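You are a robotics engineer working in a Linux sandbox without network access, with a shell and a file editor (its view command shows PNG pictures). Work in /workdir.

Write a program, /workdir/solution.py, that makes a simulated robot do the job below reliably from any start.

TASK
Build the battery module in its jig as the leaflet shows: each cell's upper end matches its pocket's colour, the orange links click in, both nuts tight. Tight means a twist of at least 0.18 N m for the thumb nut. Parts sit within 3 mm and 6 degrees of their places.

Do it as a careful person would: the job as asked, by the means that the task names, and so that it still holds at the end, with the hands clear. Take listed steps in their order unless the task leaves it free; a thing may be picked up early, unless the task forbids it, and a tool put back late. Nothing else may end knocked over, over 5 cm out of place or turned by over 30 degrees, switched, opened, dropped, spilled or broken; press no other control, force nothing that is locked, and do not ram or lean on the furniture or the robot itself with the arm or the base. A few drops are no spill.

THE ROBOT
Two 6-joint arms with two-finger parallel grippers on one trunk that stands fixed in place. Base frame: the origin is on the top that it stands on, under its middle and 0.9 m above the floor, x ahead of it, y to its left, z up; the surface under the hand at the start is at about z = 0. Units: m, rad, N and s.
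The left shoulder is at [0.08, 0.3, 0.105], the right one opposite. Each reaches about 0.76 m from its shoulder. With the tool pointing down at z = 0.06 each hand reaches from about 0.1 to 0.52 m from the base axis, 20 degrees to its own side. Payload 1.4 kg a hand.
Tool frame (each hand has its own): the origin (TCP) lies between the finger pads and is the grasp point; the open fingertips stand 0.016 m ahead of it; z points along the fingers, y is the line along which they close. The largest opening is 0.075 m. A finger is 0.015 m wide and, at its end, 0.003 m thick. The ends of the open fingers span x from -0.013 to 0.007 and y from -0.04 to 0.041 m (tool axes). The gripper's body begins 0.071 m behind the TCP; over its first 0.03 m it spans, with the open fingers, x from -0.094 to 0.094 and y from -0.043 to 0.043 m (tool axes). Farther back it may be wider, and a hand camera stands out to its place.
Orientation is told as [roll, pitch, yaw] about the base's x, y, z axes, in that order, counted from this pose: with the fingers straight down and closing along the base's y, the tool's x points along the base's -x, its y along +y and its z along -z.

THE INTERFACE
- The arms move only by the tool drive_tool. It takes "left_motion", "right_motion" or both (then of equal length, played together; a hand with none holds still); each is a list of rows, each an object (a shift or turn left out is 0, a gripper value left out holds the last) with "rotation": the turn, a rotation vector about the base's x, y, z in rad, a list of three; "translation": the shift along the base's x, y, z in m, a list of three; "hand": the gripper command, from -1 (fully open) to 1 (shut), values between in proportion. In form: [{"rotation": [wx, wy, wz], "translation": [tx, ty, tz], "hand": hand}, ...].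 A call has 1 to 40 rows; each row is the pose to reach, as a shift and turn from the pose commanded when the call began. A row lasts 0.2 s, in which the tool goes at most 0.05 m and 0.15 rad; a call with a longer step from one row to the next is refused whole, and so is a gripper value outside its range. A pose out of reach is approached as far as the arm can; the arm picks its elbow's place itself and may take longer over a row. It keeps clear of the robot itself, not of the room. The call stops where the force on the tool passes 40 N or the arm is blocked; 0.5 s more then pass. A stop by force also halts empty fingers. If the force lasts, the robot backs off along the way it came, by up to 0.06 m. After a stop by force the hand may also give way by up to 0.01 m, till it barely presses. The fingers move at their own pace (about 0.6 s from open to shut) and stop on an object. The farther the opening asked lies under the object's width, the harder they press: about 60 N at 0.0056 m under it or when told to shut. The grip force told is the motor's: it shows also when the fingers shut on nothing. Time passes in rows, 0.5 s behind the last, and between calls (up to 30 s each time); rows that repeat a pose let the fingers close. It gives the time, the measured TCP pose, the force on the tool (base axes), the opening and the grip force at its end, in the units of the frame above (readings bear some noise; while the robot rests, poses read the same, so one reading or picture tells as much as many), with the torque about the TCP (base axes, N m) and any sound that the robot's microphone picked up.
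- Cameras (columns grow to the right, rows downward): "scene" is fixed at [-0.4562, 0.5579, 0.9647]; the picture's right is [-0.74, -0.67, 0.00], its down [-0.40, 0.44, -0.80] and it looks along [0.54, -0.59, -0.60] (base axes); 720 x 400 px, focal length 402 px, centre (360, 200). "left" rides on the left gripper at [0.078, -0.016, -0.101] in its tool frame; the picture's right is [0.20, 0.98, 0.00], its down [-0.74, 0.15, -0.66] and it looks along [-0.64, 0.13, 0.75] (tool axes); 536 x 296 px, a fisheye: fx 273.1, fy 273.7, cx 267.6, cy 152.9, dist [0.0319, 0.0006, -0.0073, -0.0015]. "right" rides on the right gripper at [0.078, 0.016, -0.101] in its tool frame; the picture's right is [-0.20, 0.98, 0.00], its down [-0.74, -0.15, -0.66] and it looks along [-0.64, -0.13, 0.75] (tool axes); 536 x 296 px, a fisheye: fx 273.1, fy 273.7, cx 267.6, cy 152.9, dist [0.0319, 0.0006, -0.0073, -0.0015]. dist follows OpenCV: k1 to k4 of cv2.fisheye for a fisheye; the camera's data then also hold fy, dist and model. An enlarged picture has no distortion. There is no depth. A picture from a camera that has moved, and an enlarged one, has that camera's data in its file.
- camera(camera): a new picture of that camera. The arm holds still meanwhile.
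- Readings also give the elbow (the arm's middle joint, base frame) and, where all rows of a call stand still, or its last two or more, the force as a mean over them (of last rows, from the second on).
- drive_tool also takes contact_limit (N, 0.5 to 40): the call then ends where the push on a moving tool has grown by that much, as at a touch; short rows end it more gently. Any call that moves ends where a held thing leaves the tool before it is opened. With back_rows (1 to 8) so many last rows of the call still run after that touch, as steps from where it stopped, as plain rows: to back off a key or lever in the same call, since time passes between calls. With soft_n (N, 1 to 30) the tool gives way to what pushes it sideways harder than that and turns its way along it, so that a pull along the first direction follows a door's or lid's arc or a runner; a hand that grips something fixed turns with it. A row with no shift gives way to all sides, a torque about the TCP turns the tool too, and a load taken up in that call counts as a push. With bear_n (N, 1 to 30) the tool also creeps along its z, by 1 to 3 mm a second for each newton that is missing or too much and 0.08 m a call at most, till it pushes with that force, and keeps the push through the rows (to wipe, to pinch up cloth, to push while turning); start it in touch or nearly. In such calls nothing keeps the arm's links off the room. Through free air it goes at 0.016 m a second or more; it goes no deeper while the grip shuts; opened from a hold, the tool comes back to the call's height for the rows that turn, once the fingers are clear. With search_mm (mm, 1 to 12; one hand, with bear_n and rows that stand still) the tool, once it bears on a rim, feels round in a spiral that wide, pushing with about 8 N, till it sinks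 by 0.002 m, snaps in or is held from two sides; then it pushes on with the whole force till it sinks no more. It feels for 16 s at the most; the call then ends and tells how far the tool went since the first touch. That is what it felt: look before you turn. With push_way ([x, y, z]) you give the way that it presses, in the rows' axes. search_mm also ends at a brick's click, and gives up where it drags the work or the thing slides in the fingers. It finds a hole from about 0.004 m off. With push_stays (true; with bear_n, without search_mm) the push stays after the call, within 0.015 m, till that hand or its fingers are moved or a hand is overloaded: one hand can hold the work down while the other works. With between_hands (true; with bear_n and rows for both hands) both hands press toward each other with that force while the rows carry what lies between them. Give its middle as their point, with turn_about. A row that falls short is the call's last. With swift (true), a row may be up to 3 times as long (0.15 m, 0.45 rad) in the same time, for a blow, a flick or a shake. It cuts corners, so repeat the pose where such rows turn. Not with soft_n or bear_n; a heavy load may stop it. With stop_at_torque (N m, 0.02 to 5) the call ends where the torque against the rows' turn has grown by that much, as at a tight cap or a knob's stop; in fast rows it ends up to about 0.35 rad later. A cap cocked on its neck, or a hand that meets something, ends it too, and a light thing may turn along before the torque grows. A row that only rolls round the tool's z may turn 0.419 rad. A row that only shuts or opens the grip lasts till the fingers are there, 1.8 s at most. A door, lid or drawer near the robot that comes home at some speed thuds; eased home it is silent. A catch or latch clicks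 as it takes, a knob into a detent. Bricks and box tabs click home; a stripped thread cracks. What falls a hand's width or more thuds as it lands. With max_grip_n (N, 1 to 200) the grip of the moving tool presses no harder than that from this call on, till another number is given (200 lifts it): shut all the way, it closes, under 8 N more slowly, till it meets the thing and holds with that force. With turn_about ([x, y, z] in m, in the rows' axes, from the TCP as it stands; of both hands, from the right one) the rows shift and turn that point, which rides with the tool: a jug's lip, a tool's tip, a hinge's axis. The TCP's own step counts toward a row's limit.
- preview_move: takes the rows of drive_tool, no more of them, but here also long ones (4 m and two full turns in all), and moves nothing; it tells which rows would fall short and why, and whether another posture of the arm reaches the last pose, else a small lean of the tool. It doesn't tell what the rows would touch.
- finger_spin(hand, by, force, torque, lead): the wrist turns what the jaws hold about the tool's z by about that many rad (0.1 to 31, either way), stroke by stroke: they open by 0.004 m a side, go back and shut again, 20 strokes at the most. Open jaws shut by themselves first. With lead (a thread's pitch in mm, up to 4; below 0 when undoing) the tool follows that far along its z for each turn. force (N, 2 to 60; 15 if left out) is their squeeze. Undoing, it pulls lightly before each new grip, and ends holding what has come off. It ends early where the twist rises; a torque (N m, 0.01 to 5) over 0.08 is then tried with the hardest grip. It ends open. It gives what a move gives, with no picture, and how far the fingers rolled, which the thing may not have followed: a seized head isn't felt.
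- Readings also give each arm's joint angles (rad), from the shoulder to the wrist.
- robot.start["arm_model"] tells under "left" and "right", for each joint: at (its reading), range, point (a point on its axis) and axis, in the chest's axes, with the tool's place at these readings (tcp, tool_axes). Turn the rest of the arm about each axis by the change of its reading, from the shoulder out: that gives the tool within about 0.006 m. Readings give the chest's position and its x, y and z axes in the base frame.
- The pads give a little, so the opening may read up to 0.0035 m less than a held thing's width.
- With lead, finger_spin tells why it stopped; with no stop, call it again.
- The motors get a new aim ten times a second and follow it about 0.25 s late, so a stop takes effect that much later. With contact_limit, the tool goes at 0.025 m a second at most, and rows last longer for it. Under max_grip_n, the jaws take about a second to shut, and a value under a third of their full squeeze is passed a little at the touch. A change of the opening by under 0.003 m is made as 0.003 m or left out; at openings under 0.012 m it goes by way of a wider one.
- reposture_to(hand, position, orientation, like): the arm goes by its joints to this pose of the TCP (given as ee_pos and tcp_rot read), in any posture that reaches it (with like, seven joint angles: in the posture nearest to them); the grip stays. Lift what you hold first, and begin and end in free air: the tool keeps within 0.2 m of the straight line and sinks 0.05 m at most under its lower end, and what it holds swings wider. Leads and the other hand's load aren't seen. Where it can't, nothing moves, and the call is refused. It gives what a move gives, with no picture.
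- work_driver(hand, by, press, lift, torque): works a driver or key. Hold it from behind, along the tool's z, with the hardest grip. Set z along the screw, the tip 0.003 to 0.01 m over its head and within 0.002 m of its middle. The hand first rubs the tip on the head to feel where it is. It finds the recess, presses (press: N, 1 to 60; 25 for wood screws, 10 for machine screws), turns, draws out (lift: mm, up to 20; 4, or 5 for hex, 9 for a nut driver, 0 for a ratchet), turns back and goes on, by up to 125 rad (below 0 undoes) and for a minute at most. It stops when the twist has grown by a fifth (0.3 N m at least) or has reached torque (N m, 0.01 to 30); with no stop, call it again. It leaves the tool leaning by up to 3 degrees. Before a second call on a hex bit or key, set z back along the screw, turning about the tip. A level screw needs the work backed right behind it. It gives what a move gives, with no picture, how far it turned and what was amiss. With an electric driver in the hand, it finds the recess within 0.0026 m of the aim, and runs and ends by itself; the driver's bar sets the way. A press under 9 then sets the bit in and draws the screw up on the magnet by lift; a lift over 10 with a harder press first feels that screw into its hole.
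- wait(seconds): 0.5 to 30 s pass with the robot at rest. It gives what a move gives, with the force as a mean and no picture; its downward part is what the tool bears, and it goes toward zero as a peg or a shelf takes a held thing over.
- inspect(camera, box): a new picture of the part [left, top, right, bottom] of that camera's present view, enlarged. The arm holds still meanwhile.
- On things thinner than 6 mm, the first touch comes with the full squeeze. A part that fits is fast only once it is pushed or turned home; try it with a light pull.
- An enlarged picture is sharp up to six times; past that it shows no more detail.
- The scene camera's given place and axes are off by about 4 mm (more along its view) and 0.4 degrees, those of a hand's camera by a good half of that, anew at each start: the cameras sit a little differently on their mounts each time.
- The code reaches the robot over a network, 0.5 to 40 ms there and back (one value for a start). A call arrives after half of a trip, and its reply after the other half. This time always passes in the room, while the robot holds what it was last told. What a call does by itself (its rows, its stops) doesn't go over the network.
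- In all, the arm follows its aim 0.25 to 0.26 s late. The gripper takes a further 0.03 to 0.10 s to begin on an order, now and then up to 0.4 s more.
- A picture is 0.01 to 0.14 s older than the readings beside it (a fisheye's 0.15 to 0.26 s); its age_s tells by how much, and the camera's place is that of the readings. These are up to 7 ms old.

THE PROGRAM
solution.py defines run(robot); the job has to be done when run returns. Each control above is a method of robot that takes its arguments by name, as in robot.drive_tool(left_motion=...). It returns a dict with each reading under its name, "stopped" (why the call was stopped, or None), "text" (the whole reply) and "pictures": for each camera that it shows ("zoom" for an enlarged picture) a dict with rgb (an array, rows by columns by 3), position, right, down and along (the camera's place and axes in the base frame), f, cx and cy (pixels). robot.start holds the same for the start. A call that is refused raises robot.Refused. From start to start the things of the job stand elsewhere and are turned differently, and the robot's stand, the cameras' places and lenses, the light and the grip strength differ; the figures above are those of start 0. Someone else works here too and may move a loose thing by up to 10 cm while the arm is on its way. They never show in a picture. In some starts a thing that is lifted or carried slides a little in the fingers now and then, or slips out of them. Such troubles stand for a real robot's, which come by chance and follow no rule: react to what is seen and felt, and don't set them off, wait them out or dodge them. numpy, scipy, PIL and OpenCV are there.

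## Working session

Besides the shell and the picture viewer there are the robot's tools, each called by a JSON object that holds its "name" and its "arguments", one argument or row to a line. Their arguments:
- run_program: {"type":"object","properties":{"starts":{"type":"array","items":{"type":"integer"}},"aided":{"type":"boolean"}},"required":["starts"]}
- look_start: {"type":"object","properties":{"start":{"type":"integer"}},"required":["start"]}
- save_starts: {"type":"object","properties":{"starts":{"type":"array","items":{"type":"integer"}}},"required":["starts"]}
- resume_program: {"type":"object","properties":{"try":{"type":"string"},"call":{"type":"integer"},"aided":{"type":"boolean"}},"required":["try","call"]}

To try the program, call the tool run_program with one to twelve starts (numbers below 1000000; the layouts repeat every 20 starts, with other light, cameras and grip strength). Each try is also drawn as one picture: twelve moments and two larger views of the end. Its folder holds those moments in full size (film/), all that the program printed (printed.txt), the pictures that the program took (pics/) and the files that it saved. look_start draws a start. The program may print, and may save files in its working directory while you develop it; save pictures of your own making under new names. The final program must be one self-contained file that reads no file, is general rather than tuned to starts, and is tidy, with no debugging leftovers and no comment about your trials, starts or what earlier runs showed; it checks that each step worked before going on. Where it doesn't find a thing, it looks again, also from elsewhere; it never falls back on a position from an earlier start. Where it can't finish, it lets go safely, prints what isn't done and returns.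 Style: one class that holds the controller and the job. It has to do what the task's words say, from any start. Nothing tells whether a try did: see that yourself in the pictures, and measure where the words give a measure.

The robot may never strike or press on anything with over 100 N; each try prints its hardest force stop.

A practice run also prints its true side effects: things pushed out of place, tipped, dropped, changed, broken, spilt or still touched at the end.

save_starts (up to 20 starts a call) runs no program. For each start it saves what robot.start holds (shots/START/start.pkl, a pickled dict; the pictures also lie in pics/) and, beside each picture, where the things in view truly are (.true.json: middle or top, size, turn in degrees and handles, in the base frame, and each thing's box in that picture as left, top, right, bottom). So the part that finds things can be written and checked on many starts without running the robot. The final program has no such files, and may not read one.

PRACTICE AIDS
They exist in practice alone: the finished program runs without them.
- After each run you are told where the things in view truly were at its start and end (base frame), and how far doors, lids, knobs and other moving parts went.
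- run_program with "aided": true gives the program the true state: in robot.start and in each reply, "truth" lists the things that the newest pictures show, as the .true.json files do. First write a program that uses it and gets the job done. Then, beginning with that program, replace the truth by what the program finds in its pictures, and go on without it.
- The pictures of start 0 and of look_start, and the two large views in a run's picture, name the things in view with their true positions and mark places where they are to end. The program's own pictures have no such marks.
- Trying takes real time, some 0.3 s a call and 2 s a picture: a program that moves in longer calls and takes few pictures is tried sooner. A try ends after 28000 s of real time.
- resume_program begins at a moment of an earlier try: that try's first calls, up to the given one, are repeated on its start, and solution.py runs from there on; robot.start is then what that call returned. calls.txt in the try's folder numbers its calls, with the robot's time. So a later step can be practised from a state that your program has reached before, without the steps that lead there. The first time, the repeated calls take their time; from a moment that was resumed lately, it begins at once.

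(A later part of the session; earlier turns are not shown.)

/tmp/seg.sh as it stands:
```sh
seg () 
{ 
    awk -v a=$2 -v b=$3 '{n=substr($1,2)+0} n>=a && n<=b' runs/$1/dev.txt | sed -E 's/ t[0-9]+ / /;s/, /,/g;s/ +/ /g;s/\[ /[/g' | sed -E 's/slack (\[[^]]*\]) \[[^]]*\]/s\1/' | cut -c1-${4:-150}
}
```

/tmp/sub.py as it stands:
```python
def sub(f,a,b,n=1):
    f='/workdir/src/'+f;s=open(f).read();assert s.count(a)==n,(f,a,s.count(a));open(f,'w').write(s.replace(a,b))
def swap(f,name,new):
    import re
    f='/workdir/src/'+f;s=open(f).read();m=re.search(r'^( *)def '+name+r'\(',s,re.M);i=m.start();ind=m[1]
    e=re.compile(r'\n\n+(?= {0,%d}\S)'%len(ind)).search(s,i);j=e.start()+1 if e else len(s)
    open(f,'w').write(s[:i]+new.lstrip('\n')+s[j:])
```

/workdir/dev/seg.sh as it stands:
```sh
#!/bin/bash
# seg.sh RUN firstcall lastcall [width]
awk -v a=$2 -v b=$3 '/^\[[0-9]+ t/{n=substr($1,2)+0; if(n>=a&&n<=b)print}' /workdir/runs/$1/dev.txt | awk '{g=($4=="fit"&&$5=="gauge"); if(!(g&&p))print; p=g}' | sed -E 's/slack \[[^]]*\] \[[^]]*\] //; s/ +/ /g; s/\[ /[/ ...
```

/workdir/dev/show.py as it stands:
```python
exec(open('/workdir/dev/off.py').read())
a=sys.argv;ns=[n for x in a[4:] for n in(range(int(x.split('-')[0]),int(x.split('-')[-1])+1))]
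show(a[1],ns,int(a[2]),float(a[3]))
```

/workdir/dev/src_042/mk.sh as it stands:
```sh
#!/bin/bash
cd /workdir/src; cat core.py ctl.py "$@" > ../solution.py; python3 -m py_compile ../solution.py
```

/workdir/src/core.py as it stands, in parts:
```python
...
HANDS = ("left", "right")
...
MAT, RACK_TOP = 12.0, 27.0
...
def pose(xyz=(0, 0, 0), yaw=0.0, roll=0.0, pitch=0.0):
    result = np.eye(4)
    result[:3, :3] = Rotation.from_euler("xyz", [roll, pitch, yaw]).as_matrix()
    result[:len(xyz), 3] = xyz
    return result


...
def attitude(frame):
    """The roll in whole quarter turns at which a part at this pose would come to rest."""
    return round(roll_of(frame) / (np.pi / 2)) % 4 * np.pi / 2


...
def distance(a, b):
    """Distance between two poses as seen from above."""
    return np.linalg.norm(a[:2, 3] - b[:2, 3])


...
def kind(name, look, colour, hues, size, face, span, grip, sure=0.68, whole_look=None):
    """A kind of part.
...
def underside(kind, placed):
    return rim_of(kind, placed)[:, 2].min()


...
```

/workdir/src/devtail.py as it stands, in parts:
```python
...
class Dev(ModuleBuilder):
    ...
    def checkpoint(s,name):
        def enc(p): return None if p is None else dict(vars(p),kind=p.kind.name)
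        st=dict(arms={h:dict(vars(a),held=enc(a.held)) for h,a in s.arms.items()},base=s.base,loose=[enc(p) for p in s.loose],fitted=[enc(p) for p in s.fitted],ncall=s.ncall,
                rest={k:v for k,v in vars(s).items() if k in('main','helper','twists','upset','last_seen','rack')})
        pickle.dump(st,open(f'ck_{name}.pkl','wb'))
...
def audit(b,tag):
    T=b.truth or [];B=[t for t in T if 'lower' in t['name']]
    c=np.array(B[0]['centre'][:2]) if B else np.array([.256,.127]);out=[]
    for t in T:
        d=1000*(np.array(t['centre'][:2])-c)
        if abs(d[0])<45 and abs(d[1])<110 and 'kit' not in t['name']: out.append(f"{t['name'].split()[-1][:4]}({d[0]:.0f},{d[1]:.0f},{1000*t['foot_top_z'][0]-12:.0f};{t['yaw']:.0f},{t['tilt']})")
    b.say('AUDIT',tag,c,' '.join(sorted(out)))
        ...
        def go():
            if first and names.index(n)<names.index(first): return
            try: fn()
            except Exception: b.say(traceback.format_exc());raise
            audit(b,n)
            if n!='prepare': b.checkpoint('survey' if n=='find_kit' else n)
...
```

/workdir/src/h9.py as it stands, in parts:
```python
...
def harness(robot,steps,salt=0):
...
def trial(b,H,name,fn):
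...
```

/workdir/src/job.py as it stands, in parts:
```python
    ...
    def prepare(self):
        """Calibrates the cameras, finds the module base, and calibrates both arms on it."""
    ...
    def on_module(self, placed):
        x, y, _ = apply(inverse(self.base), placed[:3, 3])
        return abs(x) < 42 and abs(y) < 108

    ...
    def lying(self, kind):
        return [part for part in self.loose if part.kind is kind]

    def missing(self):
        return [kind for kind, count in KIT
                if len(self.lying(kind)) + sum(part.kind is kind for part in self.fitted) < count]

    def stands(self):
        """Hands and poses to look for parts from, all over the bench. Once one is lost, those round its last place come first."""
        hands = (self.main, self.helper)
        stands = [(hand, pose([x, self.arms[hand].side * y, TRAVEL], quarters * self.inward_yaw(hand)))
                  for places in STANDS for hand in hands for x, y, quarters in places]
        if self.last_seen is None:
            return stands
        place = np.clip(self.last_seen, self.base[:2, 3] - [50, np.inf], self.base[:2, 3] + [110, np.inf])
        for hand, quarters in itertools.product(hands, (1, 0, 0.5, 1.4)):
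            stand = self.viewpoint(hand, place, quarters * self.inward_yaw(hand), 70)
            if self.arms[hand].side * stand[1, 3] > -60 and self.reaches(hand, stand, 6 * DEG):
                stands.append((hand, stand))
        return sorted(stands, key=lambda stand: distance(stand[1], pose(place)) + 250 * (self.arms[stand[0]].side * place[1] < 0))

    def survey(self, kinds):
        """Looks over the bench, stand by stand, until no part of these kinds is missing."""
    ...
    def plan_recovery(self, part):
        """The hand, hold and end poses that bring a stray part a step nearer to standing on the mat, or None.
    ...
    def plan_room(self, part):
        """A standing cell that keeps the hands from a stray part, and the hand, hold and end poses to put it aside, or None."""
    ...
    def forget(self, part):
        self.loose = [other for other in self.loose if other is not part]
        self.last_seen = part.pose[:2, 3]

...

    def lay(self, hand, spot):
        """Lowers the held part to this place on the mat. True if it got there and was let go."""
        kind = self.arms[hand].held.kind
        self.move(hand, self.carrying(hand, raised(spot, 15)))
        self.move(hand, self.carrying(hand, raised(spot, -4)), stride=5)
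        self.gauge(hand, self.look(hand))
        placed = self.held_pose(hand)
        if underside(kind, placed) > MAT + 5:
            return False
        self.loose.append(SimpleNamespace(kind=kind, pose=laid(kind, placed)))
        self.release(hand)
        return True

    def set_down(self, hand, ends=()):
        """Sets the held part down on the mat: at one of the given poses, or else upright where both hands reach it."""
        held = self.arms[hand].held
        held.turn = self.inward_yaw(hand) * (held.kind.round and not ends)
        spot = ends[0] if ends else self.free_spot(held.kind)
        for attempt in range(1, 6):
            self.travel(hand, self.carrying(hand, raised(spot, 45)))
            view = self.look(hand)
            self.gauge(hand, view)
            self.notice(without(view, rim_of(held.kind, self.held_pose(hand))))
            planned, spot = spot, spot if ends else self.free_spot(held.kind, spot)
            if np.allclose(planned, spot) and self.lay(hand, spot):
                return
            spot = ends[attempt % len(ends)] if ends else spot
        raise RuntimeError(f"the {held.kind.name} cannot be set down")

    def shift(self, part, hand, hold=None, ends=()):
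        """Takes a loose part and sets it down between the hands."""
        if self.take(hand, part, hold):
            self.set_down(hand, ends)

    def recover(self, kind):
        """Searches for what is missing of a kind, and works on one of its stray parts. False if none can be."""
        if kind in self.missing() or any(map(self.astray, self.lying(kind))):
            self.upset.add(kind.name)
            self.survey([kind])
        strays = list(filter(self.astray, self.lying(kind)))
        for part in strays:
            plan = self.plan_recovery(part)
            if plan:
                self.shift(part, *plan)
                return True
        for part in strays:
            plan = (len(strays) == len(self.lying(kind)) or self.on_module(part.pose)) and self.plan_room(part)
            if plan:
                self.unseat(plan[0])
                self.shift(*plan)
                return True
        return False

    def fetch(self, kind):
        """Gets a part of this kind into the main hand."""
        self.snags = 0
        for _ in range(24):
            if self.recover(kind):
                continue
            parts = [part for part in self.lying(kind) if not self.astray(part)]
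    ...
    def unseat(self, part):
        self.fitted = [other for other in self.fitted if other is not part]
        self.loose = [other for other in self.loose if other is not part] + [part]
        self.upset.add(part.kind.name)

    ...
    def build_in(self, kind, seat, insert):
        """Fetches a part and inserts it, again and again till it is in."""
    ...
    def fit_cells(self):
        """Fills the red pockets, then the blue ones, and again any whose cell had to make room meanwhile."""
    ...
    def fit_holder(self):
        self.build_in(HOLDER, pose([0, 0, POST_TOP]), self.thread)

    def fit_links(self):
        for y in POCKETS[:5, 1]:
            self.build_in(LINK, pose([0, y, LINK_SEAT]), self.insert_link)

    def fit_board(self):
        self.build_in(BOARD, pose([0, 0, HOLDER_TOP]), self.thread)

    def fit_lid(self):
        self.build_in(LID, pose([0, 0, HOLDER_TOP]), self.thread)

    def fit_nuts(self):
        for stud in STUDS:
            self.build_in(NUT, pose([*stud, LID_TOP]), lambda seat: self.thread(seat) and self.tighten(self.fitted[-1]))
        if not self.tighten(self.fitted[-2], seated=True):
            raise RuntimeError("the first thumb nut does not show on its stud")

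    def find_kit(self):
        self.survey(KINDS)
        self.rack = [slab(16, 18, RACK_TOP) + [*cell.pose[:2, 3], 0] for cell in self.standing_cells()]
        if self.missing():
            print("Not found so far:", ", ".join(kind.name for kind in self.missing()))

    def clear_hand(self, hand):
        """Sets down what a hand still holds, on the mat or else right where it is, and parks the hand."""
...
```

```bash
cd /workdir; . /tmp/seg.sh; seg 044_start114 150 196 230; grep -h "out of reach" runs/044_start9/dev.txt | head -2 | cut -c1-500
```

```text
[150 p44] fit in_pocket 48 1.0 d [0.2 -1.8 -0.7] [-0. 0. 1.4]
[150 p44] fit in_pocket 48 1.0 d [0.3 -1.2 -0.4] [-0. 0. -0.]
[150 p44] fit in_pocket 48 1.0 d [0.8 -0.8 -0.5] [0. 0. 0.1]
[151 p45] fit scrutinise 58 0.72 d [-1.2 -1.8 -6. ] [-1.4 -3.4 0.5]
[151 p45] noticed red(276,108,30)ASTRAY[90,-3,2]
[151 p45] << survey 
[151 p45] TRUTH [([285,331,45],-90,180),([275,76,40],2,90),([285,295,45],-90,180),([329,403,45],-90,180),([329,367,45],-90,180),([329,259,45],-90,180)]
[151 p45] MID [277. 75. 42.]
[151 p45] PLAN red cell [276,108,42,90,-3,2] ('left',[280,75,59,0,12,2],([305,-57,21,90,0,-108],[273,-51,38,0,15,-108],3)) 1.6
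[151 p45] >> shift red cell left 
[151 p45] >> take left red cell
[152 p45] l 21 [279.6 75.8 167.3] [-0.4 -0.3 0.9] s[0.5 -0.3 0.6] F [-0.5,1.0,-0.7] w 75.0 0.1 
[153 p46] fit in_pocket 48 1.0 d [0.5 0.3 -0.5] [0. -0. -0.1]
[153 p46] noticed upp(357,130,1)
[154 p47] fit track 54 0.68 d [-1.3 0.9 -0.3] [-1.9 0.1 0.2]
[155 p47] l 7 [285.5 78. 98.5] [-1.7 11.2 1.5] s[0.9 0.3 -2.3] F [-0.9,0.4,-1.0] w 75.0 0.1 
[156 p47] l 2 [286.9 78.8 96.8] [-1.8 11.4 1.5] s[0.4 -0.2 -3. ] F [-0.5,-1.0,-0.1] w 75.0 0.0 
[157 p48] fit track 58 0.76 d [-2.4 0.2 -0.5] [-0. -0. -0.5]
[158 p48] l 4 [279.3 78.4 73.9] [-1.4 11.8 1.1] s[-0. -0.7 0.2] F [1.7,-0.9,0.2] w 75.0 0.1 
[159 p49] fit track 54 0.68 d [-1.3 -1.4 -0.3] [-0. -0. -0.]
[160 p49] l 4 [275.2 77. 59.2] [-1.3 11.7 0.9] s[-0.1 -1.2 0. ] F [0.5,-2.0,0.2] w 75.0 0.2 
[161 p49] l 2 [275. 75.8 58.9] [-1.7 11.8 1.1] s[-0.1 -1.2 0.3] F [0.9,1.0,0.6] w 75.0 0.2 
[162 p50] fit track 47 0.62 d [-0.3 -0.3 0.1] [-0. -0. -0.]
[163 p50] l 2 [275.1 74.8 59. ] [-2.1 11.6 1. ] s[-0.2 -0.2 0.1] F [0.7,-1.1,-0.3] w 64.0 27.9 {'max_grip_n': 30} 
[164 p50] l 6 [276.2 74.4 87.3] [-2.1 11.6 0.9] s[-1.1 0.4 1.7] F [-0.9,0.5,-1.1] w 64.0 28.2 
[164 p50] << take True
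[164 p50] >> set_down left 
[165 p50] l 6 [276.3 74.6 179.1] [-9.3 3.8 0.2] s[-0.3 -0.2 2.5] F [-1.4,0.0,-1.0] w 64.0 28.3 
[166 p50] l 18 [271.9 -50.3 143.4] [11.3 3.8 -106. ] s[1. -0.9 -1. ] F [-0.1,1.0,-1.2] w 64.0 27.7 
[167 p51] fit gauge 46 0.82 d [-0.2 0.5 0.6] [0.2 -0.6 -0.1]
[167 p51] noticed 
[168 p51] l 6 [273.4 -53.5 55. ] [1.5 12.2 -107.5] s[-0.1 1.4 -2.9] F [-1.8,1.6,-0.4] w 64.0 27.7 
[169 p51] l 7 [272.8 -53.2 45.3] [0.3 13.2 -107.8] s[0.5 1.1 -12.2] F [-1.2,2.1,3.7] w 64.0 28.1 
[170 p52] fit gauge 45 0.78 d [-0. -0. 0.3] [-0.1 -0.3 -0. ]
[171 p52] l 6 [274. -52.6 137.1] [10.3 3.7 -106.7] s[-1.3 -0.1 3.4] F [2.1,-2.0,1.2] w 64.0 28.2 
[172 p52] l 4 [259. -52.3 138.8] [10. 3.7 -106.4] s[-1.7 0.6 3.3] F [2.3,-1.7,0.6] w 64.0 28.0 
[173 p53] fit gauge 46 0.82 d [-0. -0. 0.1] [0. -0.1 -0. ]
[173 p53] noticed thu(225,-143,0)
[174 p53] l 5 [256.2 -51.5 51.8] [0.5 12.5 -107.8] s[1.2 -0.6 0.2] F [0.2,0.0,-0.3] w 64.0 27.6 
[175 p53] l 6 [256.4 -52.7 44.8] [-0.5 13.7 -107.8] s[1. 0.6 -11.8] F [0.0,-1.0,4.4] w 64.0 28.0 
[176 p54] fit gauge 45 0.8 d [-0. 0. 0.] [0. 0.2 0.1]
[177 p54] l 6 [256.1 -52.3 136.7] [9.3 4. -106.5] s[0.3 0. 3.5] F [-1.2,2.3,-3.5] w 64.0 28.3 
[178 p54] l 4 [240.9 -51.3 137. ] [9.1 4.1 -106.7] s[0.3 -0.4 3. ] F [0.9,-1.5,-0.2] w 64.0 28.7 
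[179 p55] fit gauge 46 0.79 d [-0. 0. 0.] [-0.1 0. 0. ]
[179 p55] noticed thu(225,-144,0)
[180 p55] l 5 [238.9 -51.4 53.2] [0.5 13.1 -107.7] s[2.5 -0.6 -1.4] F [-1.2,2.1,-0.6] w 64.0 28.2 
[181 p55] l 7 [239.4 -52.9 45.2] [-0.4 13.9 -107.9] s[2. 0.8 -12.4] F [0.2,1.5,4.0] w 64.0 28.2 
[182 p56] fit gauge 45 0.78 d [0. 0.1 -0.1] [0.1 0.3 0.1]
[183 p56] l 6 [238.8 -53.3 137.1] [8.8 3.7 -106.8] s[0.5 0.8 3.2] F [-0.4,-0.6,-1.4] w 64.0 27.9 
[184 p56] l 4 [271.6 -52.2 141.1] [10.6 3.6 -106.6] s[1.6 0.6 -1.3] F [-0.7,2.6,-1.5] w 64.0 28.1 
[185 p57] fit gauge 49 0.88 d [-0.1 -0.1 0. ] [0.1 -0.1 -0. ]
[185 p57] noticed thu(226,-142,0)
[186 p57] l 5 [271.8 -54.9 54. ] [1.8 11.9 -107.4] s[1.5 2.9 -2.4] F [-0.4,1.9,-0.5] w 64.0 27.8 
[187 p57] l 7 [272.4 -54.8 45.1] [0.8 12.8 -107.8] s[0.9 2.8 -12.3] F [-0.4,-1.3,3.7] w 64.0 28.4 
[188 p58] fit gauge 46 0.82 d [0. -0. -0.] [-0.1 -0.2 0. ]
[189 p58] l 6 [271.7 -55.4 137.4] [10.2 4.1 -106.7] s[0.6 1.1 2.2] F [0.8,-0.7,-1.1] w 64.0 28.2 
[190 p58] l 4 [257.4 -51.5 141. ] [10.1 3.7 -106.5] s[-0.1 -0.1 1.2] F [-0.4,2.7,-2.2] w 64.0 28.4 
[191 p59] fit gauge 45 0.78 d [0. 0.1 0.1] [0.1 0.3 -0. ]
[191 p59] noticed thu(224,-143,0)
[192 p59] l 5 [254.9 -52.8 54.3] [1. 12.7 -107.8] s[2.3 0.8 -2.7] F [-1.2,2.4,-1.0] w 64.0 27.9 
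[193 p59] l 7 [256.1 -53.4 44.8] [-0. 13.6 -107.9] s[1.2 1.3 -12.2] F [0.1,-2.2,4.7] w 64.0 27.9 
[194 p60] fit gauge 45 0.8 d [0. -0. 0.] [-0.1 -0.4 0. ]
[194 p60] FAILED Traceback (most recent call last):
[194 p60] >> set_down left
[195 p60] l 6 [255.6 -53.9 143.7] [10.5 3.3 -106.6] s[0.5 1. 2.7] F [1.0,-1.9,0.0] w 64.0 28.0 
[196 p60] l 18 [244.2 -43.7 202.8] [12.5 13.2 -151.6] s[-0.3 -0.7 -2. ] F [-0.2,0.6,-0.7] w 64.0 27.7 
[85 t124 p35]     l 9 [ 38.2  37.9 145.5] [  0.1  -1.4 -50. ] slack [0. 0. 0.] [0. 0. 0.] F [1.0, 3.9, -2.1]  w 50.0 0.0   ["left hand out of reach, approached as far as the arm can: row 2 (row 2: the arm would meet the robot's body; short by 0.007 m and 0.0 rad)"]
[104 t160 p44]     r 9 [ 46.7  31.  159. ] [ -0.4  -0.3 129.9] slack [0. 0. 0.] [0. 0. 0.] F [-0.3, 1.7, 0.7]  w 27.4 0.1   ["right hand out of reach, approached as far as the arm can: row 1 (row 1: the arm would meet the robot's body; short by 0.005 m and 0.0 rad)"]
```

```bash
cd /workdir; python3 dev/show.py 044_start114 2 1 49 50 51 59; sed -n '/def underside/,/^def room_for/p' src/core.py; sed -n '/^def room_for/,$p' src/core.py
```

```text
def underside(kind, placed):
    return rim_of(kind, placed)[:, 2].min()


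def resting(kind, roll):
    """The pose of a part that rests over the origin, rolled over by this angle."""
    rolled = pose(roll=roll) @ pose([0, 0, -kind.size[2] / 2])
    return raised(rolled, -underside(kind, rolled))


def laid(kind, placed):
    """The pose in which a part that is about at this one would rest on the mat."""
    return pose([*middle_of(kind, placed)[:2], MAT], yaw_of(placed)) @ resting(kind, attitude(placed))


def on_mat(kind, placed):
    """Whether a part at this pose, upright or not, seems to rest on the mat."""
    miss = gap(placed, laid(kind, placed))
    return abs(underside(kind, placed) - MAT) < 7 and np.linalg.norm(miss[3:]) < (10 if kind is NUT else 6) * DEG


def pinch_point(kind):
    """The point of a part, a little under its top, about which the fingers may take it from any side."""
    return np.array([0, 0, kind.grip - FINGER_TIP + (6 if kind in CELLS else 3)])


def hold_at(kind, roll, point, lean, turn):
    """The hand's pose in the frame of a part that rests at this roll, leaning about the line along which it closes."""
    room = (apply(resting(kind, roll), point)[2] - 2 - 5 * abs(np.sin(lean))) / np.cos(lean)
    depth = min(pinch_point(kind)[2] + FINGER_TIP - kind.grip, room)
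    return pose(point, roll=lean - roll) @ pose([0, 0, FINGER_TIP - depth], turn)


def holds_for(kind, roll):
    """The ways to hold a part that rests at this roll. A lying cell may also be held by its ends."""
    lying_cell = kind in CELLS and roll > 0
    points = [pinch_point(kind)] + [[0, 0, z] for z in (42, 32, 22, 12) if lying_cell]
    spins = np.arange(0, 180, 22.5) * DEG if kind.round and roll in (0, np.pi) else [0]
    leans = np.array([0] if kind in PLATES else [0, -15, 15, -30, 30] + [-39, 39] * (kind is NUT)) * DEG
    holds = [pose(yaw=spin) @ hold_at(kind, roll, point, lean, turn)
             for spin, point, lean, turn in itertools.product(spins, points, leans, (-np.pi / 2, np.pi / 2))]
    return holds + [pose([0, 0, CELL / 2], lean, -roll) @ pose([0, 0, FINGER_TIP - 5], turn)
                    for lean, turn in itertools.product(leans, (0, np.pi)) if lying_cell]


def tipping(kind, roll):
    """The leaning hold for rolling a part a quarter turn toward upright, and the roll at which it is let go."""
    lean, short = np.array((35, 3) if kind in CELLS else (33, 16) if kind is LINK else (40, 7)) * DEG
    return hold_at(kind, roll, pinch_point(kind), lean, -np.pi / 2), roll - np.pi / 2 + short


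def span_of(kind, hold):
    """How wide a part is between the fingers in this hold."""
    return kind.size[2] if abs(hold[2, 1]) > 0.7 else kind.span


def room_for(points, kind, placed, hold):
def room_for(points, kind, placed, hold):
    """The least gap between these points and a hand that takes a stray part with this hold."""
    return clearance(points, placed @ hold, span_of(kind, hold), span_of(kind, hold) + 9)


def clearance(points, frame, span, opening):
    """The least gap between these points and a hand that comes down open to this pose and shuts on a span."""
    x, y, z = apply(inverse(frame), points).T
    front, outer = (np.interp(z, FINGER[:, 0], FINGER[:, column]) for column in (1, 3))
    body = z > 64
    off_x = np.maximum(np.where(body, -110, FINGER_BACK) - x, x - np.where(body, 94, front))
    off_y = np.maximum(np.where(body, -99, span / 2) - np.abs(y), np.abs(y) - np.maximum(43 * body, opening / 2 + outer))
    return np.max([off_x, off_y, -FINGER_TIP - z, z - 130], axis=0).min()


def look_of(kind, placed):
    """Of a cell that stands only the upper cap is sure to show."""
    return kind.look if lean_of(placed) < 25 * DEG else kind.whole_look


def project(view, points):
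    seen = apply(view.inward, points)
    return seen[..., :2] / np.maximum(seen[..., 2:], 1) * view.focal + view.centre


def on_level(view, pixels, z):
    """Where the rays through these pixels meet the level plane at height z."""
    pixels = np.asarray(pixels, float)
    rays = np.c_[(pixels - view.centre) / view.focal, np.ones(len(pixels))] @ view.camera[:3, :3].T
    eye = view.camera[:3, 3]
    return (eye + rays * ((z - eye[2]) / np.minimum(rays[:, 2:], -1e-3)))[:, :2]


def without(view, *bodies):
    """The view with the outline of each body (a cloud of points) counted as hidden."""
    hidden = view.hidden.copy()
    for points in bodies:
        hull = cv2.convexHull(np.clip(project(view, points), -9000, 9000).astype(np.int32))
        cv2.fillConvexPoly(hidden, hull, 1)
        cv2.polylines(hidden, [hull], True, 1, 5)
    return SimpleNamespace(**{**vars(view), "hidden": hidden})


def in_sight(view, pixels):
    size = np.array(view.hidden.shape[::-1])
    column, row = np.clip(np.round(pixels), 0, size - 1).astype(int).T
    return (pixels > 2).all(1) & (pixels < size - 3).all(1) & (view.hidden[row, column] == 0)


def match_edges(view, edges, placed, window):
    """For each edge point in sight: the point, the picture's edge nearby, its normal, and if there is one."""
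    edges = edges[in_sight(view, project(view, apply(placed, edges[:, :3])))]
    if len(edges) == 0:
        return edges[:, :3], np.zeros((0, 2)), np.zeros((0, 2)), np.zeros(0, bool)
    at, along, across = (project(view, apply(placed, edges[:, :3] + 0.1 * step))
                         for step in (0, edges[:, 3:6], edges[:, 6:9]))
    normal = (along - at)[:, ::-1] * [1, -1]
    normal *= (np.sign((normal * (across - at)).sum(1)) / (np.linalg.norm(normal, axis=1) + 1e-9))[:, None]
    steps = np.arange(-window - 1, window + 1.01, 0.5)
    grid = (at[:, None] + steps[:, None] * normal[:, None]).astype(np.float32)
    colours = cv2.remap(view.rgb, grid[..., 0], grid[..., 1], cv2.INTER_LINEAR, borderMode=cv2.BORDER_REPLICATE)
    change, weights = colours[:, :-2] - colours[:, 2:], edges[:, None, 9:]
    drop = np.where(weights.any(2), (change * weights).sum(2), np.linalg.norm(change, axis=2))
    crests = (drop[:, 1:-1] >= drop[:, :-2]) & (drop[:, 1:-1] >= drop[:, 2:])
    best = np.argmax(crests * drop[:, 1:-1] * (1 - 0.3 * (steps[2:-2] / window) ** 2), axis=1) + 1
    before, peak, after = (drop[np.arange(len(best)), best + i] for i in (-1, 0, 1))
    offset = steps[best + 1] + np.clip((before - after) / np.minimum(before - 2 * peak + after, -1e-6) / 4, -0.5, 0.5)
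    distinct = peak > np.clip(colours.mean((1, 2)) / 25, 1.5, 4)
    return edges[:, :3], at + offset[:, None] * normal, normal, distinct & (peak >= before) & (peak >= after)


def fit(view, look, guess, freedom, windows=(10, 6, 3, 2)):
    """Lays a look on the picture. Gives its pose, how many points agree, and their share of those in sight and of all."""
    axes = np.kron(np.eye(2), guess[:3, :3])
    placed, prior = guess, axes.T @ np.diag(1 / np.square(freedom)) @ axes
    for window in windows:
        edges = look(apply(inverse(placed), view.camera[:3, 3]))
        points, found, normal, good = match_edges(view, edges, placed, window)
        if good.sum() < 6:
            return SimpleNamespace(pose=guess, count=0, share=0.0, whole=0.0)
        points, found, normal = points[good], found[good], normal[good]
        for _ in range(4):
            relative = view.inward @ placed
            seen = apply(relative, points)
            miss = ((project(view, apply(placed, points)) - found) * normal).sum(1)
            slope = np.c_[normal, -(normal * seen[:, :2]).sum(1) / seen[:, 2]] * view.focal / seen[:, 2:]
            slope = slope @ relative[:3, :3]
            jacobian = np.c_[slope, np.cross(points, slope)]
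            weighted = jacobian.T / (1 + (6 * miss / window) ** 2)
            pull = weighted @ miss + prior @ to_twist(inverse(guess) @ placed)
            placed = placed @ from_twist(-np.linalg.solve(weighted @ jacobian + prior, pull))
    count = int((np.abs(miss) < 1.2).sum())
    return SimpleNamespace(pose=placed, count=count, share=count / len(good), whole=count / len(edges))


def blobs(view, colour):
    """Outlines of the patches of a colour, at several thresholds."""
    total = view.rgb.sum(2)
    if colour is BRIGHT:
        strength, thresholds = total / np.median(total[view.hidden == 0]), (1.9, 1.65, 1.45, 1.3, 1.15)
    else:
        strength, thresholds = view.rgb @ colour.astype(np.float32) / (total + 30), (0.26, 0.19, 0.14, 0.1, 0.065, 0.04)
    for threshold in thresholds:
        mask = ((strength > threshold) & (view.hidden == 0)).astype(np.uint8)
        for contour in cv2.findContours(mask, cv2.RETR_LIST, cv2.CHAIN_APPROX_NONE)[0]:
            if cv2.contourArea(contour, oriented=True) < -40:
                yield contour[:, 0]


def patches(view, colour, z):
    """The patches of a colour, laid on the level plane at height z."""
    return [on_level(view, blob, z).astype(np.float32) for blob in blobs(view, colour)]


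def round_patches(view, colour, z, smallest, largest):
    """The middles of the round patches of a colour whose radius lies in this range."""
    middles = []
    for patch in patches(view, colour, z):
        middle, radius = cv2.minEnclosingCircle(patch)
        if (smallest < radius < largest and cv2.contourArea(cv2.convexHull(patch)) > 0.65 * np.pi * radius ** 2
                and all(np.hypot(*np.subtract(middle, other)) > radius for other in middles)):
            middles.append(middle)
    return middles


def find_base(view, near=None):
    """The module base, told by the chequer of its pocket rims, or None. Near a known pose seven rims will do."""
    red, blue = (round_patches(view, colour, MAT + POCKET_RIM, 10.5, 17) for colour in (RED, BLUE))
    rims, pattern = np.array([complex(*middle) for middle in red + blue]), POCKETS @ [1, 1j]
    wrong_colour = 99 * (np.arange(10)[:, None] % 2 != (np.arange(len(rims)) >= len(red)))
    best = []
    for a, b in np.argwhere(np.abs(np.abs(rims[:, None] - rims) - 28) < 4.5):
        for pocket in (0, 1, 2, 3, 5, 6, 7, 8):
            turn = (rims[b] - rims[a]) / 28j
            middle = rims[a] - pattern[pocket] * turn
            placed = pose([middle.real, middle.imag, MAT], np.angle(turn))
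            miss = np.abs((middle + pattern * turn)[:, None] - rims) + wrong_colour
            pairs = [(i, j) for i, j in enumerate(miss.argmin(1)) if miss[i, j] < 7]
            if len(pairs) > len(best) and (near is None or distance(near, placed) < 40 and abs(gap(near, placed)[5]) < 0.5):
                best, guess = pairs, placed
    if len(best) < (9 if near is None else 7):
        return None
    pockets, seen = np.array(best).T
    points = np.c_[POCKETS[pockets], np.full(len(best), POCKET_RIM)]
    pixels = project(view, np.c_[rims[seen].real, rims[seen].imag, np.full(len(best), MAT + POCKET_RIM)])
    twist = least_squares(lambda x: np.r_[(project(view, apply(guess @ from_twist(x), points)) - pixels).ravel(),
                                          x / FREE], np.zeros(6), x_scale=FREE).x
    found = fit(view, base_look, guess @ from_twist(twist), FREE, (8, 5, 3, 2))
    return found.pose if found.share > 0.55 else None


def guesses_on(view, kind, level, roll=0.0):
    """Poses in which a part that rests on this level, rolled over so far, would make a patch of the picture."""
    rest, guesses = resting(kind, roll), []
    size = np.ptp(rim_of(kind, rest), axis=0)
    face = level + kind.face * size[2] / kind.size[2]
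    if abs(size[0] - size[1]) < 1:
        return [pose([*xy, level]) @ rest
                for xy in round_patches(view, kind.colour, face, 0.425 * size[0], 0.6 * size[0] + 3)]
    wanted = np.sort(size[:2])
    for patch in patches(view, kind.colour, face):
        middle, sides, angle = cv2.minAreaRect(patch)
        guess = pose([*middle, level], (angle + 90 * ((sides[0] > sides[1]) != (size[0] > size[1]))) * DEG) @ rest
        if ((np.sort(sides) > 0.9 * wanted - 2).all() and (np.sort(sides) < 1.08 * wanted + 1.2 * size[2]).all()
                and all(distance(guess, other) > 4 for other in guesses)):
            guesses.append(guess)
    return guesses


def places_by_size(view, colour, radius):
    """Where the patches of a colour would be if they were round things of this radius."""
    places = []
    for blob in blobs(view, colour):
        rays = np.c_[(blob - view.centre) / view.focal, np.ones(len(blob))]
        rays /= np.linalg.norm(rays, axis=1, keepdims=True)
        middle = (rays.min(0) + rays.max(0)) / 2
        place = apply(view.camera, middle * radius / np.linalg.norm(rays - middle, axis=1).max())
        if (-40 < place[2] < 130 and distance(pose(place), view.camera) < 250
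                and all(np.linalg.norm(place - other) > 6 for other in places)):
            places.append(place)
    return places


def fallen_cells(view, kind):
    """Poses in which a lying or leaning cell would make a pale patch of the picture, or a red and a blue one."""
    eye = view.camera[:3, 3]
    guesses = [guess @ pose([0, 0, -CAP]) for level in LEVELS[:5] for roll in (-np.pi / 2, np.pi / 2)
               for guess in guesses_on(view, SLEEVE, level, roll)]
    caps = [places_by_size(view, colour, 9.8) for colour in (kind.colour, BLUE if kind is RED_CELL else RED)]
    for pair in itertools.product(*caps):
        sight = (pair - eye) / (eye - pair)[:, 2:]
        flat = eye + sight * (CELL - CAP) / max(np.linalg.norm(sight[0] - sight[1]), 1e-3)
        for upper, lower in (pair, flat):
            x, y, z = upper - lower
            if abs(np.linalg.norm([x, y, z]) - (CELL - CAP)) < 14 and np.abs((upper - pair[0], lower - pair[1])).max() < 45:
                guesses.append(pose((upper + lower) / 2, np.arctan2(x, -y), np.arctan2(np.hypot(x, y), z)) @ pose([0, 0, -CELL / 2]))
    sleeves = [colours_at(view, apply(guess, np.outer(np.linspace(15, 50, 8), [0, 0, 1]))) for guess in guesses]
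    pale = 0.9 * np.median(view.rgb[view.hidden == 0].min(1))
    return [guess for guess, colours in zip(guesses, sleeves) if (colours.min(1) > pale).sum() > 4]


def find_parts(view, kind, anywhere=False):
    """The poses of the parts of a kind that stand on the mat or, if so asked, lie anywhere and anyhow."""
    trials = [(guess, LYING, 0) for guess in guesses_on(view, kind, MAT)]
    if anywhere and kind in CELLS:
        trials += [(guess, LYING, 0.87) for level in (0, MAT + POCKET_FLOOR, 29) for guess in guesses_on(view, kind, level)]
        trials += [(guess, FALLEN, 0.78) for guess in fallen_cells(view, kind)]
    elif anywhere and kind is NUT:
        turns = [(0, 0), (0, np.pi)] + list(itertools.product(np.arange(8) * np.pi / 4, (np.pi / 2, 2.3)))
        trials += [(pose(place, yaw, roll) @ pose([0, 0, -8]), FALLEN, 0.72)
                   for place in places_by_size(view, YELLOW, 13.3) for yaw, roll in turns]
    elif anywhere:
        rolls = np.array([0, 1, 2, 3] if kind is LINK else [0]) * np.pi / 2
        trials += [(guess, FALLEN, 0.8 if roll else 0.66)
                   for roll in rolls for level in LEVELS for guess in guesses_on(view, kind, level, roll)]
    ranked, found = [], []
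    for guess, freedom, least in trials:
        result = fit(view, look_of(kind, guess), guess, freedom, (14, 9, 5, 3, 2))
        if (result.share > kind.sure and result.whole > least and result.count > 24 and coloured(view, kind, result.pose)
                and (abs(result.pose[2, 3] - guess[2, 3]) < 7 or freedom is FALLEN and underside(kind, result.pose) > -8)):
            if not (anywhere and kind is NUT) or hole_agrees(view, result.pose):
                ranked.append((result.share - 0.1 * (least > 0), result.pose))
    for _, placed in sorted(ranked, key=lambda option: -option[0]):
        if not any(coincide(view, kind, placed, other) for other in found):
            found.append(placed)
    return [oriented(view, kind, placed) for placed in found]


def coincide(view, kind, a, b):
    """Whether parts at these two poses would show their colour at the same spot of the picture."""
    seen = apply(view.inward, [apply(placed, pinch_point(kind)) for placed in (a, b)])
    return np.linalg.norm(seen[0] - seen[1] * seen[0, 2] / seen[1, 2]) < 10


def colours_at(view, points):
    """The colours at those of these points that are in sight."""
    pixels = project(view, points)
    column, row = np.round(pixels[in_sight(view, pixels)]).astype(int).T
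    return view.rgb[row, column]


def coloured(view, kind, placed):
    """Whether a part at this pose shows its colour, near the edge of its face."""
    half_x, half_y = kind.size[:2] / 2 - 2.2
    top = max(kind.face, kind.size[2] * (kind is not BOARD))
    points = round_edge([0, 0], top, half_x, RED) if kind.round else oblong_edge(half_x, half_y, top, RED)
    colours = colours_at(view, apply(placed, points[:, :3]))
    if len(colours) < 6:
        return False
    hue, saturation, _ = colorsys.rgb_to_hsv(*np.median(colours, axis=0))
    if kind.hues is None:
        return saturation < 0.28
    return saturation > 0.22 and kind.hues[0] < (360 * hue + 60) % 360 - 60 < kind.hues[1]


def hole_agrees(view, placed):
    """Whether the hole of a nut at this pose either shows dark or faces away from the camera."""
    eye = apply(inverse(placed), view.camera[:3, 3])
    hole, ring = (colours_at(view, apply(placed, round_edge([0, 0], 13 * (eye[2] > 0), radius, RED)[:, :3]))[:, 0]
                  for radius in (1.5, 4.7))
    return abs(eye[2]) < 0.3 * np.linalg.norm(eye) or min(len(hole), len(ring)) > 8 and hole.mean() < 0.75 * ring.mean()


def shows_collar(view, placed):
    """Whether the upper face of a nut that lies flat has a collar round its hole, rather than being smooth."""
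    rings = [round_edge([0, 0], 13 * (placed[2, 2] > 0), radius, RED, 240)[:, :3] for radius in np.linspace(4.5, 9, 10)]
    pixels = project(view, apply(placed, rings)).astype(np.float32)
    sectors = cv2.remap(view.rgb, pixels, None, cv2.INTER_LINEAR)[..., :2].reshape(len(rings), 12, -1).mean(2)
    return np.median(detrend(sectors, axis=0).std(0) / (sectors.mean(0) + 20)) > 0.018


def oriented(view, kind, placed):
    """Of a part's two like poses the one with its x ahead, or with a positive roll, or with the connector toward -y."""
    flip = roll_of(placed) < 0 if attitude(placed) else np.cos(yaw_of(placed)) < 0
    if kind is BOARD:
        ends = [(colours_at(view, apply(placed, round_edge([0, y], 19, 4, RED)[:, :3])) @ ORANGE).sum() for y in (-62, 62)]
        flip = ends[1] > ends[0]
    return placed @ pose(yaw=np.pi * flip)
```

View /tmp/m.png

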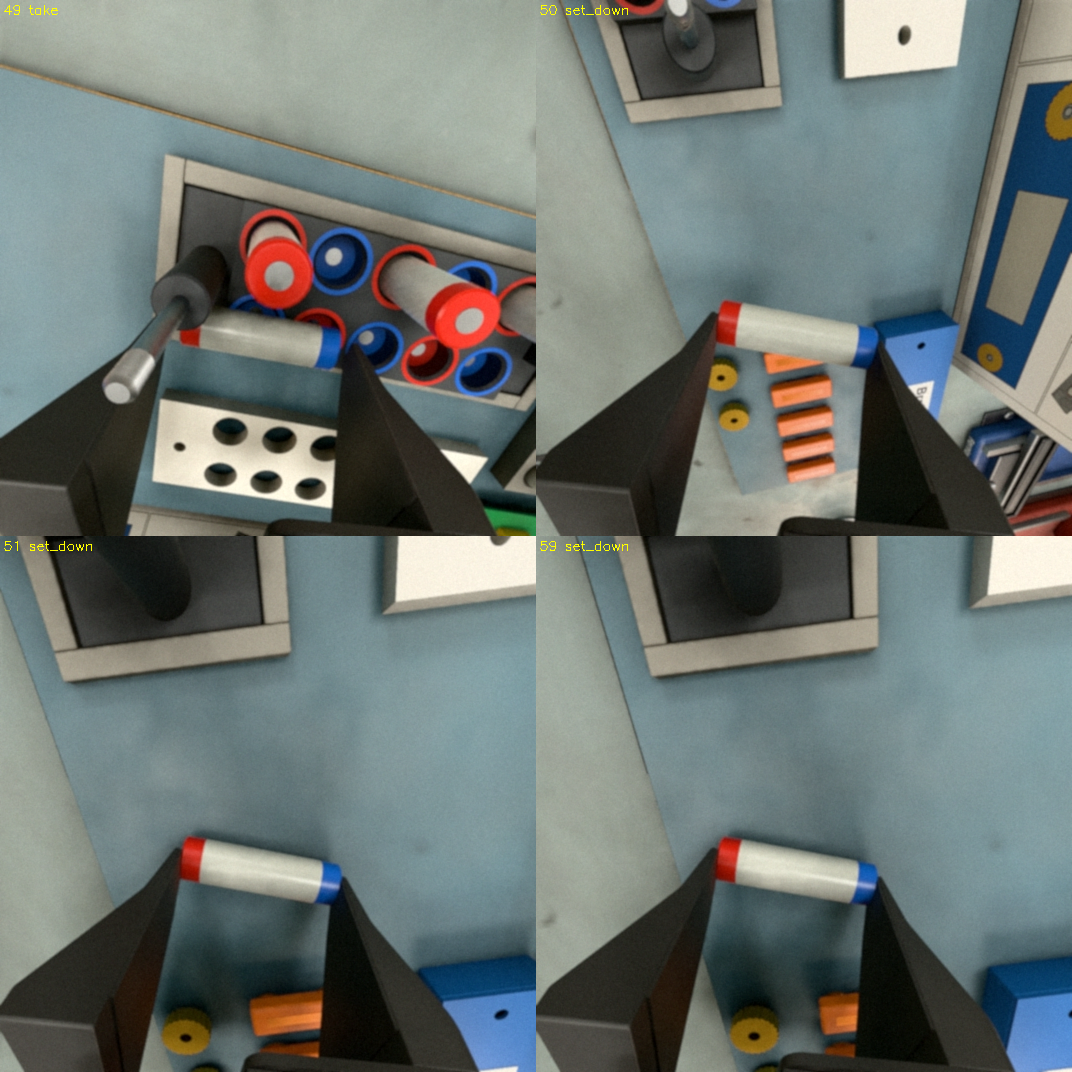

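```bash
cd /workdir; . /tmp/seg.sh; seg 044_start31 492 498 200; python3 dev/show.py 044_start31 2 1 135 136
```

```text
[492 p135] l 3 [341.8 403.6 110.1] [-0.2 -0. -89.8] s[-0.4 0.1 1.6] F [-0.6,0.5,-0.2] w 17.1 26.5 
[492 p135] SABOTAGE blue cell 9 14 insert_cell
[494 p135] l 3 [286.9 185. 223.5] [13.9 -7.3 -90.2] s[-0.8 0.4 0.2] F [-1.1,-0.2,-0.4] w 23.4 0.2 
[494 p135] DROPPED {'blue cell','red cell'} [287. 185. 223.]
[494 p135] >> survey 
[495 p135] l 16 [282.1 198.3 169.8] [-0.5 -2.1 -0. ] s[-2.1 1.6 -1.7] F [0.5,-0.9,0.5] w 74.9 0.0 
[496 p136] fit in_pocket 48 1.0 d [1.3 0.5 -0.3] [-0. -0. 0.]
[496 p136] fit in_pocket 48 1.0 d [1.3 0.6 -0.4] [-0. -0. 0.]
[496 p136] fit in_pocket 47 0.98 d [0.9 0.1 0.1] [-0. -0. 0.]
[497 p137] fit scrutinise 35 0.45 d [2.8 -0.7 -4.7] [-1.8 -2.8 0.1]
[497 p137] noticed blu(314,216,-1)ASTRAY[67,1,89] upp(370,130,1)
[497 p137] << survey 
[497 p137] TRUTH [([288,71,50],-119,180),([255,98,50],3,180),([339,212,33],-104,103),([288,127,50],-90,180),([255,155,50],6,180)]
[497 p137] MID [344. 215. 24.]
[497 p137] PLAN blue cell [314,216,11,67,1,89] None 1.2
[497 p137] PLAN ROOM None
[497 p137] FAILED Traceback (most recent call last):
[498 p137] l 10 [248.9 379.3 166.7] [1.3 -1.4 -22.2] s[1.1 0.7 1. ] F [-0.1,-1.3,0.7] w 74.9 0.0 
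[498 p137] Traceback (most recent call last):
```

View /tmp/m.png

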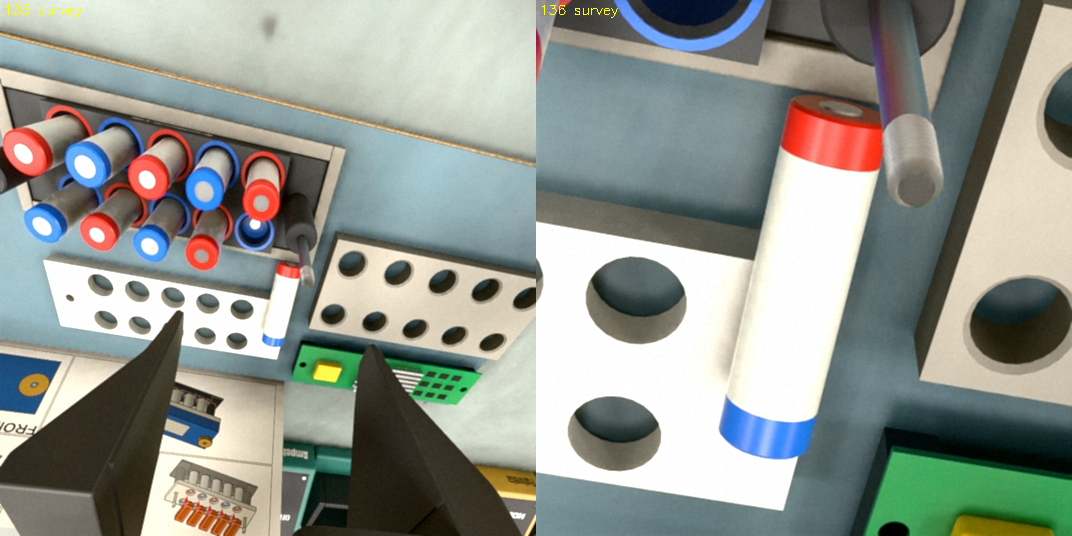

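```bash
cd /workdir; cat > /tmp/q1.py <<'EOF'
import re,glob,ast,numpy as np
for f in sorted(glob.glob('runs/04[34]_*/dev.txt')):
    T=None;last=None
    for l in open(f):
        if ' TRUTH ' in l: T=ast.literal_eval(l.split(' TRUTH ')[1])
        elif ' MID ' in l: M=np.array([float(x) for x in re.findall(r'-?\d+\.?',l.split(' MID ')[1])])
        elif ' PLAN ' in l and 'ROOM' not in l and T:
            t=min(T,key=lambda t:np.linalg.norm(np.array(t[0])-M));d=M-t[0]
            p=re.search(r'cell (\[.*?\])',l)
            if not p or last==t: continue
            last=t
            if t[2] not in (90,) or abs(d).max()>4: print(f[5:17],l.split(']')[0],t,'err',d,p[1],'None' if 'None' in l else '')
EOF
python3 /tmp/q1.py
```

```text
043_start31/ [643 t1100 p250 ([342, 257, 45], -90, 180) err [ -86. -128.    4.] [256, 129, 17, 0, 0, 0] None
043_start31/ [778 t1278 p286 ([343, 258, 45], -90, 180) err [ -56. -101.    5.] [287, 157, 18, 0, 0, 0] None
043_start31/ [890 t1428 p317 ([255, 155, 50], -90, 180) err [0. 1. 0.] [255, 156, 18, 0, 0, 0] None
043_start31/ [958 t1508 p334 ([287, 70, 50], -135, 180) err [2. 1. 0.] [289, 71, 17, 0, 0, 0] None
043_start6/d [335 t557 p129 ([121, 312, 9], -26, 90) err [ 0.  6. -2.] [136, 347, 8, 91, 0, -26] 
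044_start31/ [183 t240 p53 ([342, 258, 45], -90, 180) err [ -55. -159.    4.] [287, 99, 17, 0, 0, 1] 
044_start31/ [252 t334 p71 ([344, 258, 45], -90, 180) err [ -56. -101.    3.] [288, 157, 16, 0, 0, 1] 
044_start31/ [333 t443 p96 ([319, -46, 22], -71, 89) err [ 1. -2. -1.] [351, -38, 21, 90, 0, -72] 
044_start31/ [497 t661 p137 ([339, 212, 33], -104, 103) err [ 5.  3. -9.] [314, 216, 11, 67, 1, 89] None
044_start6/d [100 t154 p37 ([261, -70, 21], 111, 91) err [0. 4. 0.] [292, -56, 21, 90, 0, -72] 
044_start6/d [184 t266 p56 ([332, 251, 45], -90, 180) err [ -89. -129.    5.] [243, 122, 18, 0, 0, 0] 
044_start6/d [354 t478 p96 ([243, 149, 50], -135, 180) err [2. 2. 0.] [245, 151, 17, 0, 0, 0] 
044_start6/d [425 t566 p113 ([277, 66, 50], -140, 180) err [1. 0. 1.] [278, 66, 18, 0, 0, 0] 
044_start6/d [518 t696 p137 ([282, -64, 22], 109, 89) err [-4. -2. -1.] [309, -56, 21, 90, 0, -72] 
044_start9/d [81 t118 p33 ([33, 48, 9], -141, 90) err [ 0. -3.  7.] [54, 20, 18, 94, 0, -140] 
```

```bash
cd /workdir/src; cat > /tmp/e2.py <<'EOF'
exec(open('/tmp/sub.py').read())
swap('job.py','recover','''
    def recover(self, kind):
        """Searches for what is missing of a kind, and works on one of its stray parts. False if nothing can be done."""
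        if kind in self.missing() or any(map(self.astray, self.lying(kind))):
            self.upset.add(kind.name)
            self.survey([kind])
        strays = list(filter(self.astray, self.lying(kind)))
        for part in strays:
            plan = self.plan_recovery(part)
            if plan:
                self.shift(part, *plan)
                return True
        urgent = [part for part in strays if len(strays) == len(self.lying(kind)) or self.on_module(part.pose)]
        for part in urgent:
            plan = self.plan_room(part)
            if plan:
                self.unseat(plan[0])
                self.shift(*plan)
                return True
        if not urgent or self.snags > 3:
            return False
        self.snags += 1
        self.forget(urgent[0])
        return True
''')
sub('job.py','''        return sorted(stands, key=lambda stand: distance(stand[1], pose(place)) + 250 * (self.arms[stand[0]].side * place[1] < 0))
''','''        return sorted(stands, key=lambda stand: distance(stand[1], pose(place)) + self.dice.uniform(0, 40)
                      + 250 * (self.arms[stand[0]].side * place[1] < 0))
''')
sub('job.py','''    def lay(self, hand, spot):
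        """Lowers the held part to this place on the mat. True if it got there and was let go."""''','''    def lay(self, hand, spot, margin):
        """Lowers the held part to this place on the mat. True if it got there, within a margin, and was let go."""''')
sub('job.py','underside(kind, placed) > MAT + 5:','underside(kind, placed) > MAT + margin:')
sub('job.py','self.lay(hand, spot):','self.lay(hand, spot, 3 + 2 * attempt):')
EOF
python3 /tmp/e2.py; cat > x10.py <<'EOF'
def run(robot):
    def steps(b,H):
        b.prepare();b.find_kit();b.checkpoint('survey');build_in=b.build_in
        def bi(*a):
            odds={'ell':0,'ink':.6,'nut':1}.get(a[0].name[-3:],.5)
            H.left=int(H.rng.integers(3,30)) if H.rng.random()<odds and not b.missing() and not any(attitude(p.pose) for p in b.loose) else None
            if not trial(b,H,a[0].name[-5:],lambda:build_in(*a)): raise KeyError('end')
        b.build_in=bi
        b.fit_cells();b.fit_holder();b.checkpoint('holder');b.fit_links();b.fit_board();b.fit_lid();b.checkpoint('lid');b.fit_nuts();audit(b,'end')
        for h in HANDS: b.clear_hand(h)
    harness(robot,steps)
EOF
./mk.sh job.py devtail.py h9.py x10.py; grep -n "def audit" -A14 devtail.py
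```

```text
94:def audit(b,tag):
95-    T=b.truth or [];B=[t for t in T if 'lower' in t['name']]
96-    c=np.array(B[0]['centre'][:2]) if B else np.array([.256,.127]);out=[]
97-    for t in T:
98-        d=1000*(np.array(t['centre'][:2])-c)
99-        if abs(d[0])<45 and abs(d[1])<110 and 'kit' not in t['name']: out.append(f"{t['name'].split()[-1][:4]}({d[0]:.0f},{d[1]:.0f},{1000*t['foot_top_z'][0]-12:.0f};{t['yaw']:.0f},{t['tilt']})")
100-    b.say('AUDIT',tag,c,' '.join(sorted(out)))
101-STAGES=['fit_cells','fit_holder','fit_links','fit_board','fit_lid','fit_nuts']
102-def full(b,first=None):
103-    names=['prepare','find_kit']+STAGES
104-    def staged(n,fn):
105-        def go():
106-            if first and names.index(n)<names.index(first): return
107-            try: fn()
108-            except Exception: b.say(traceback.format_exc());raise
```

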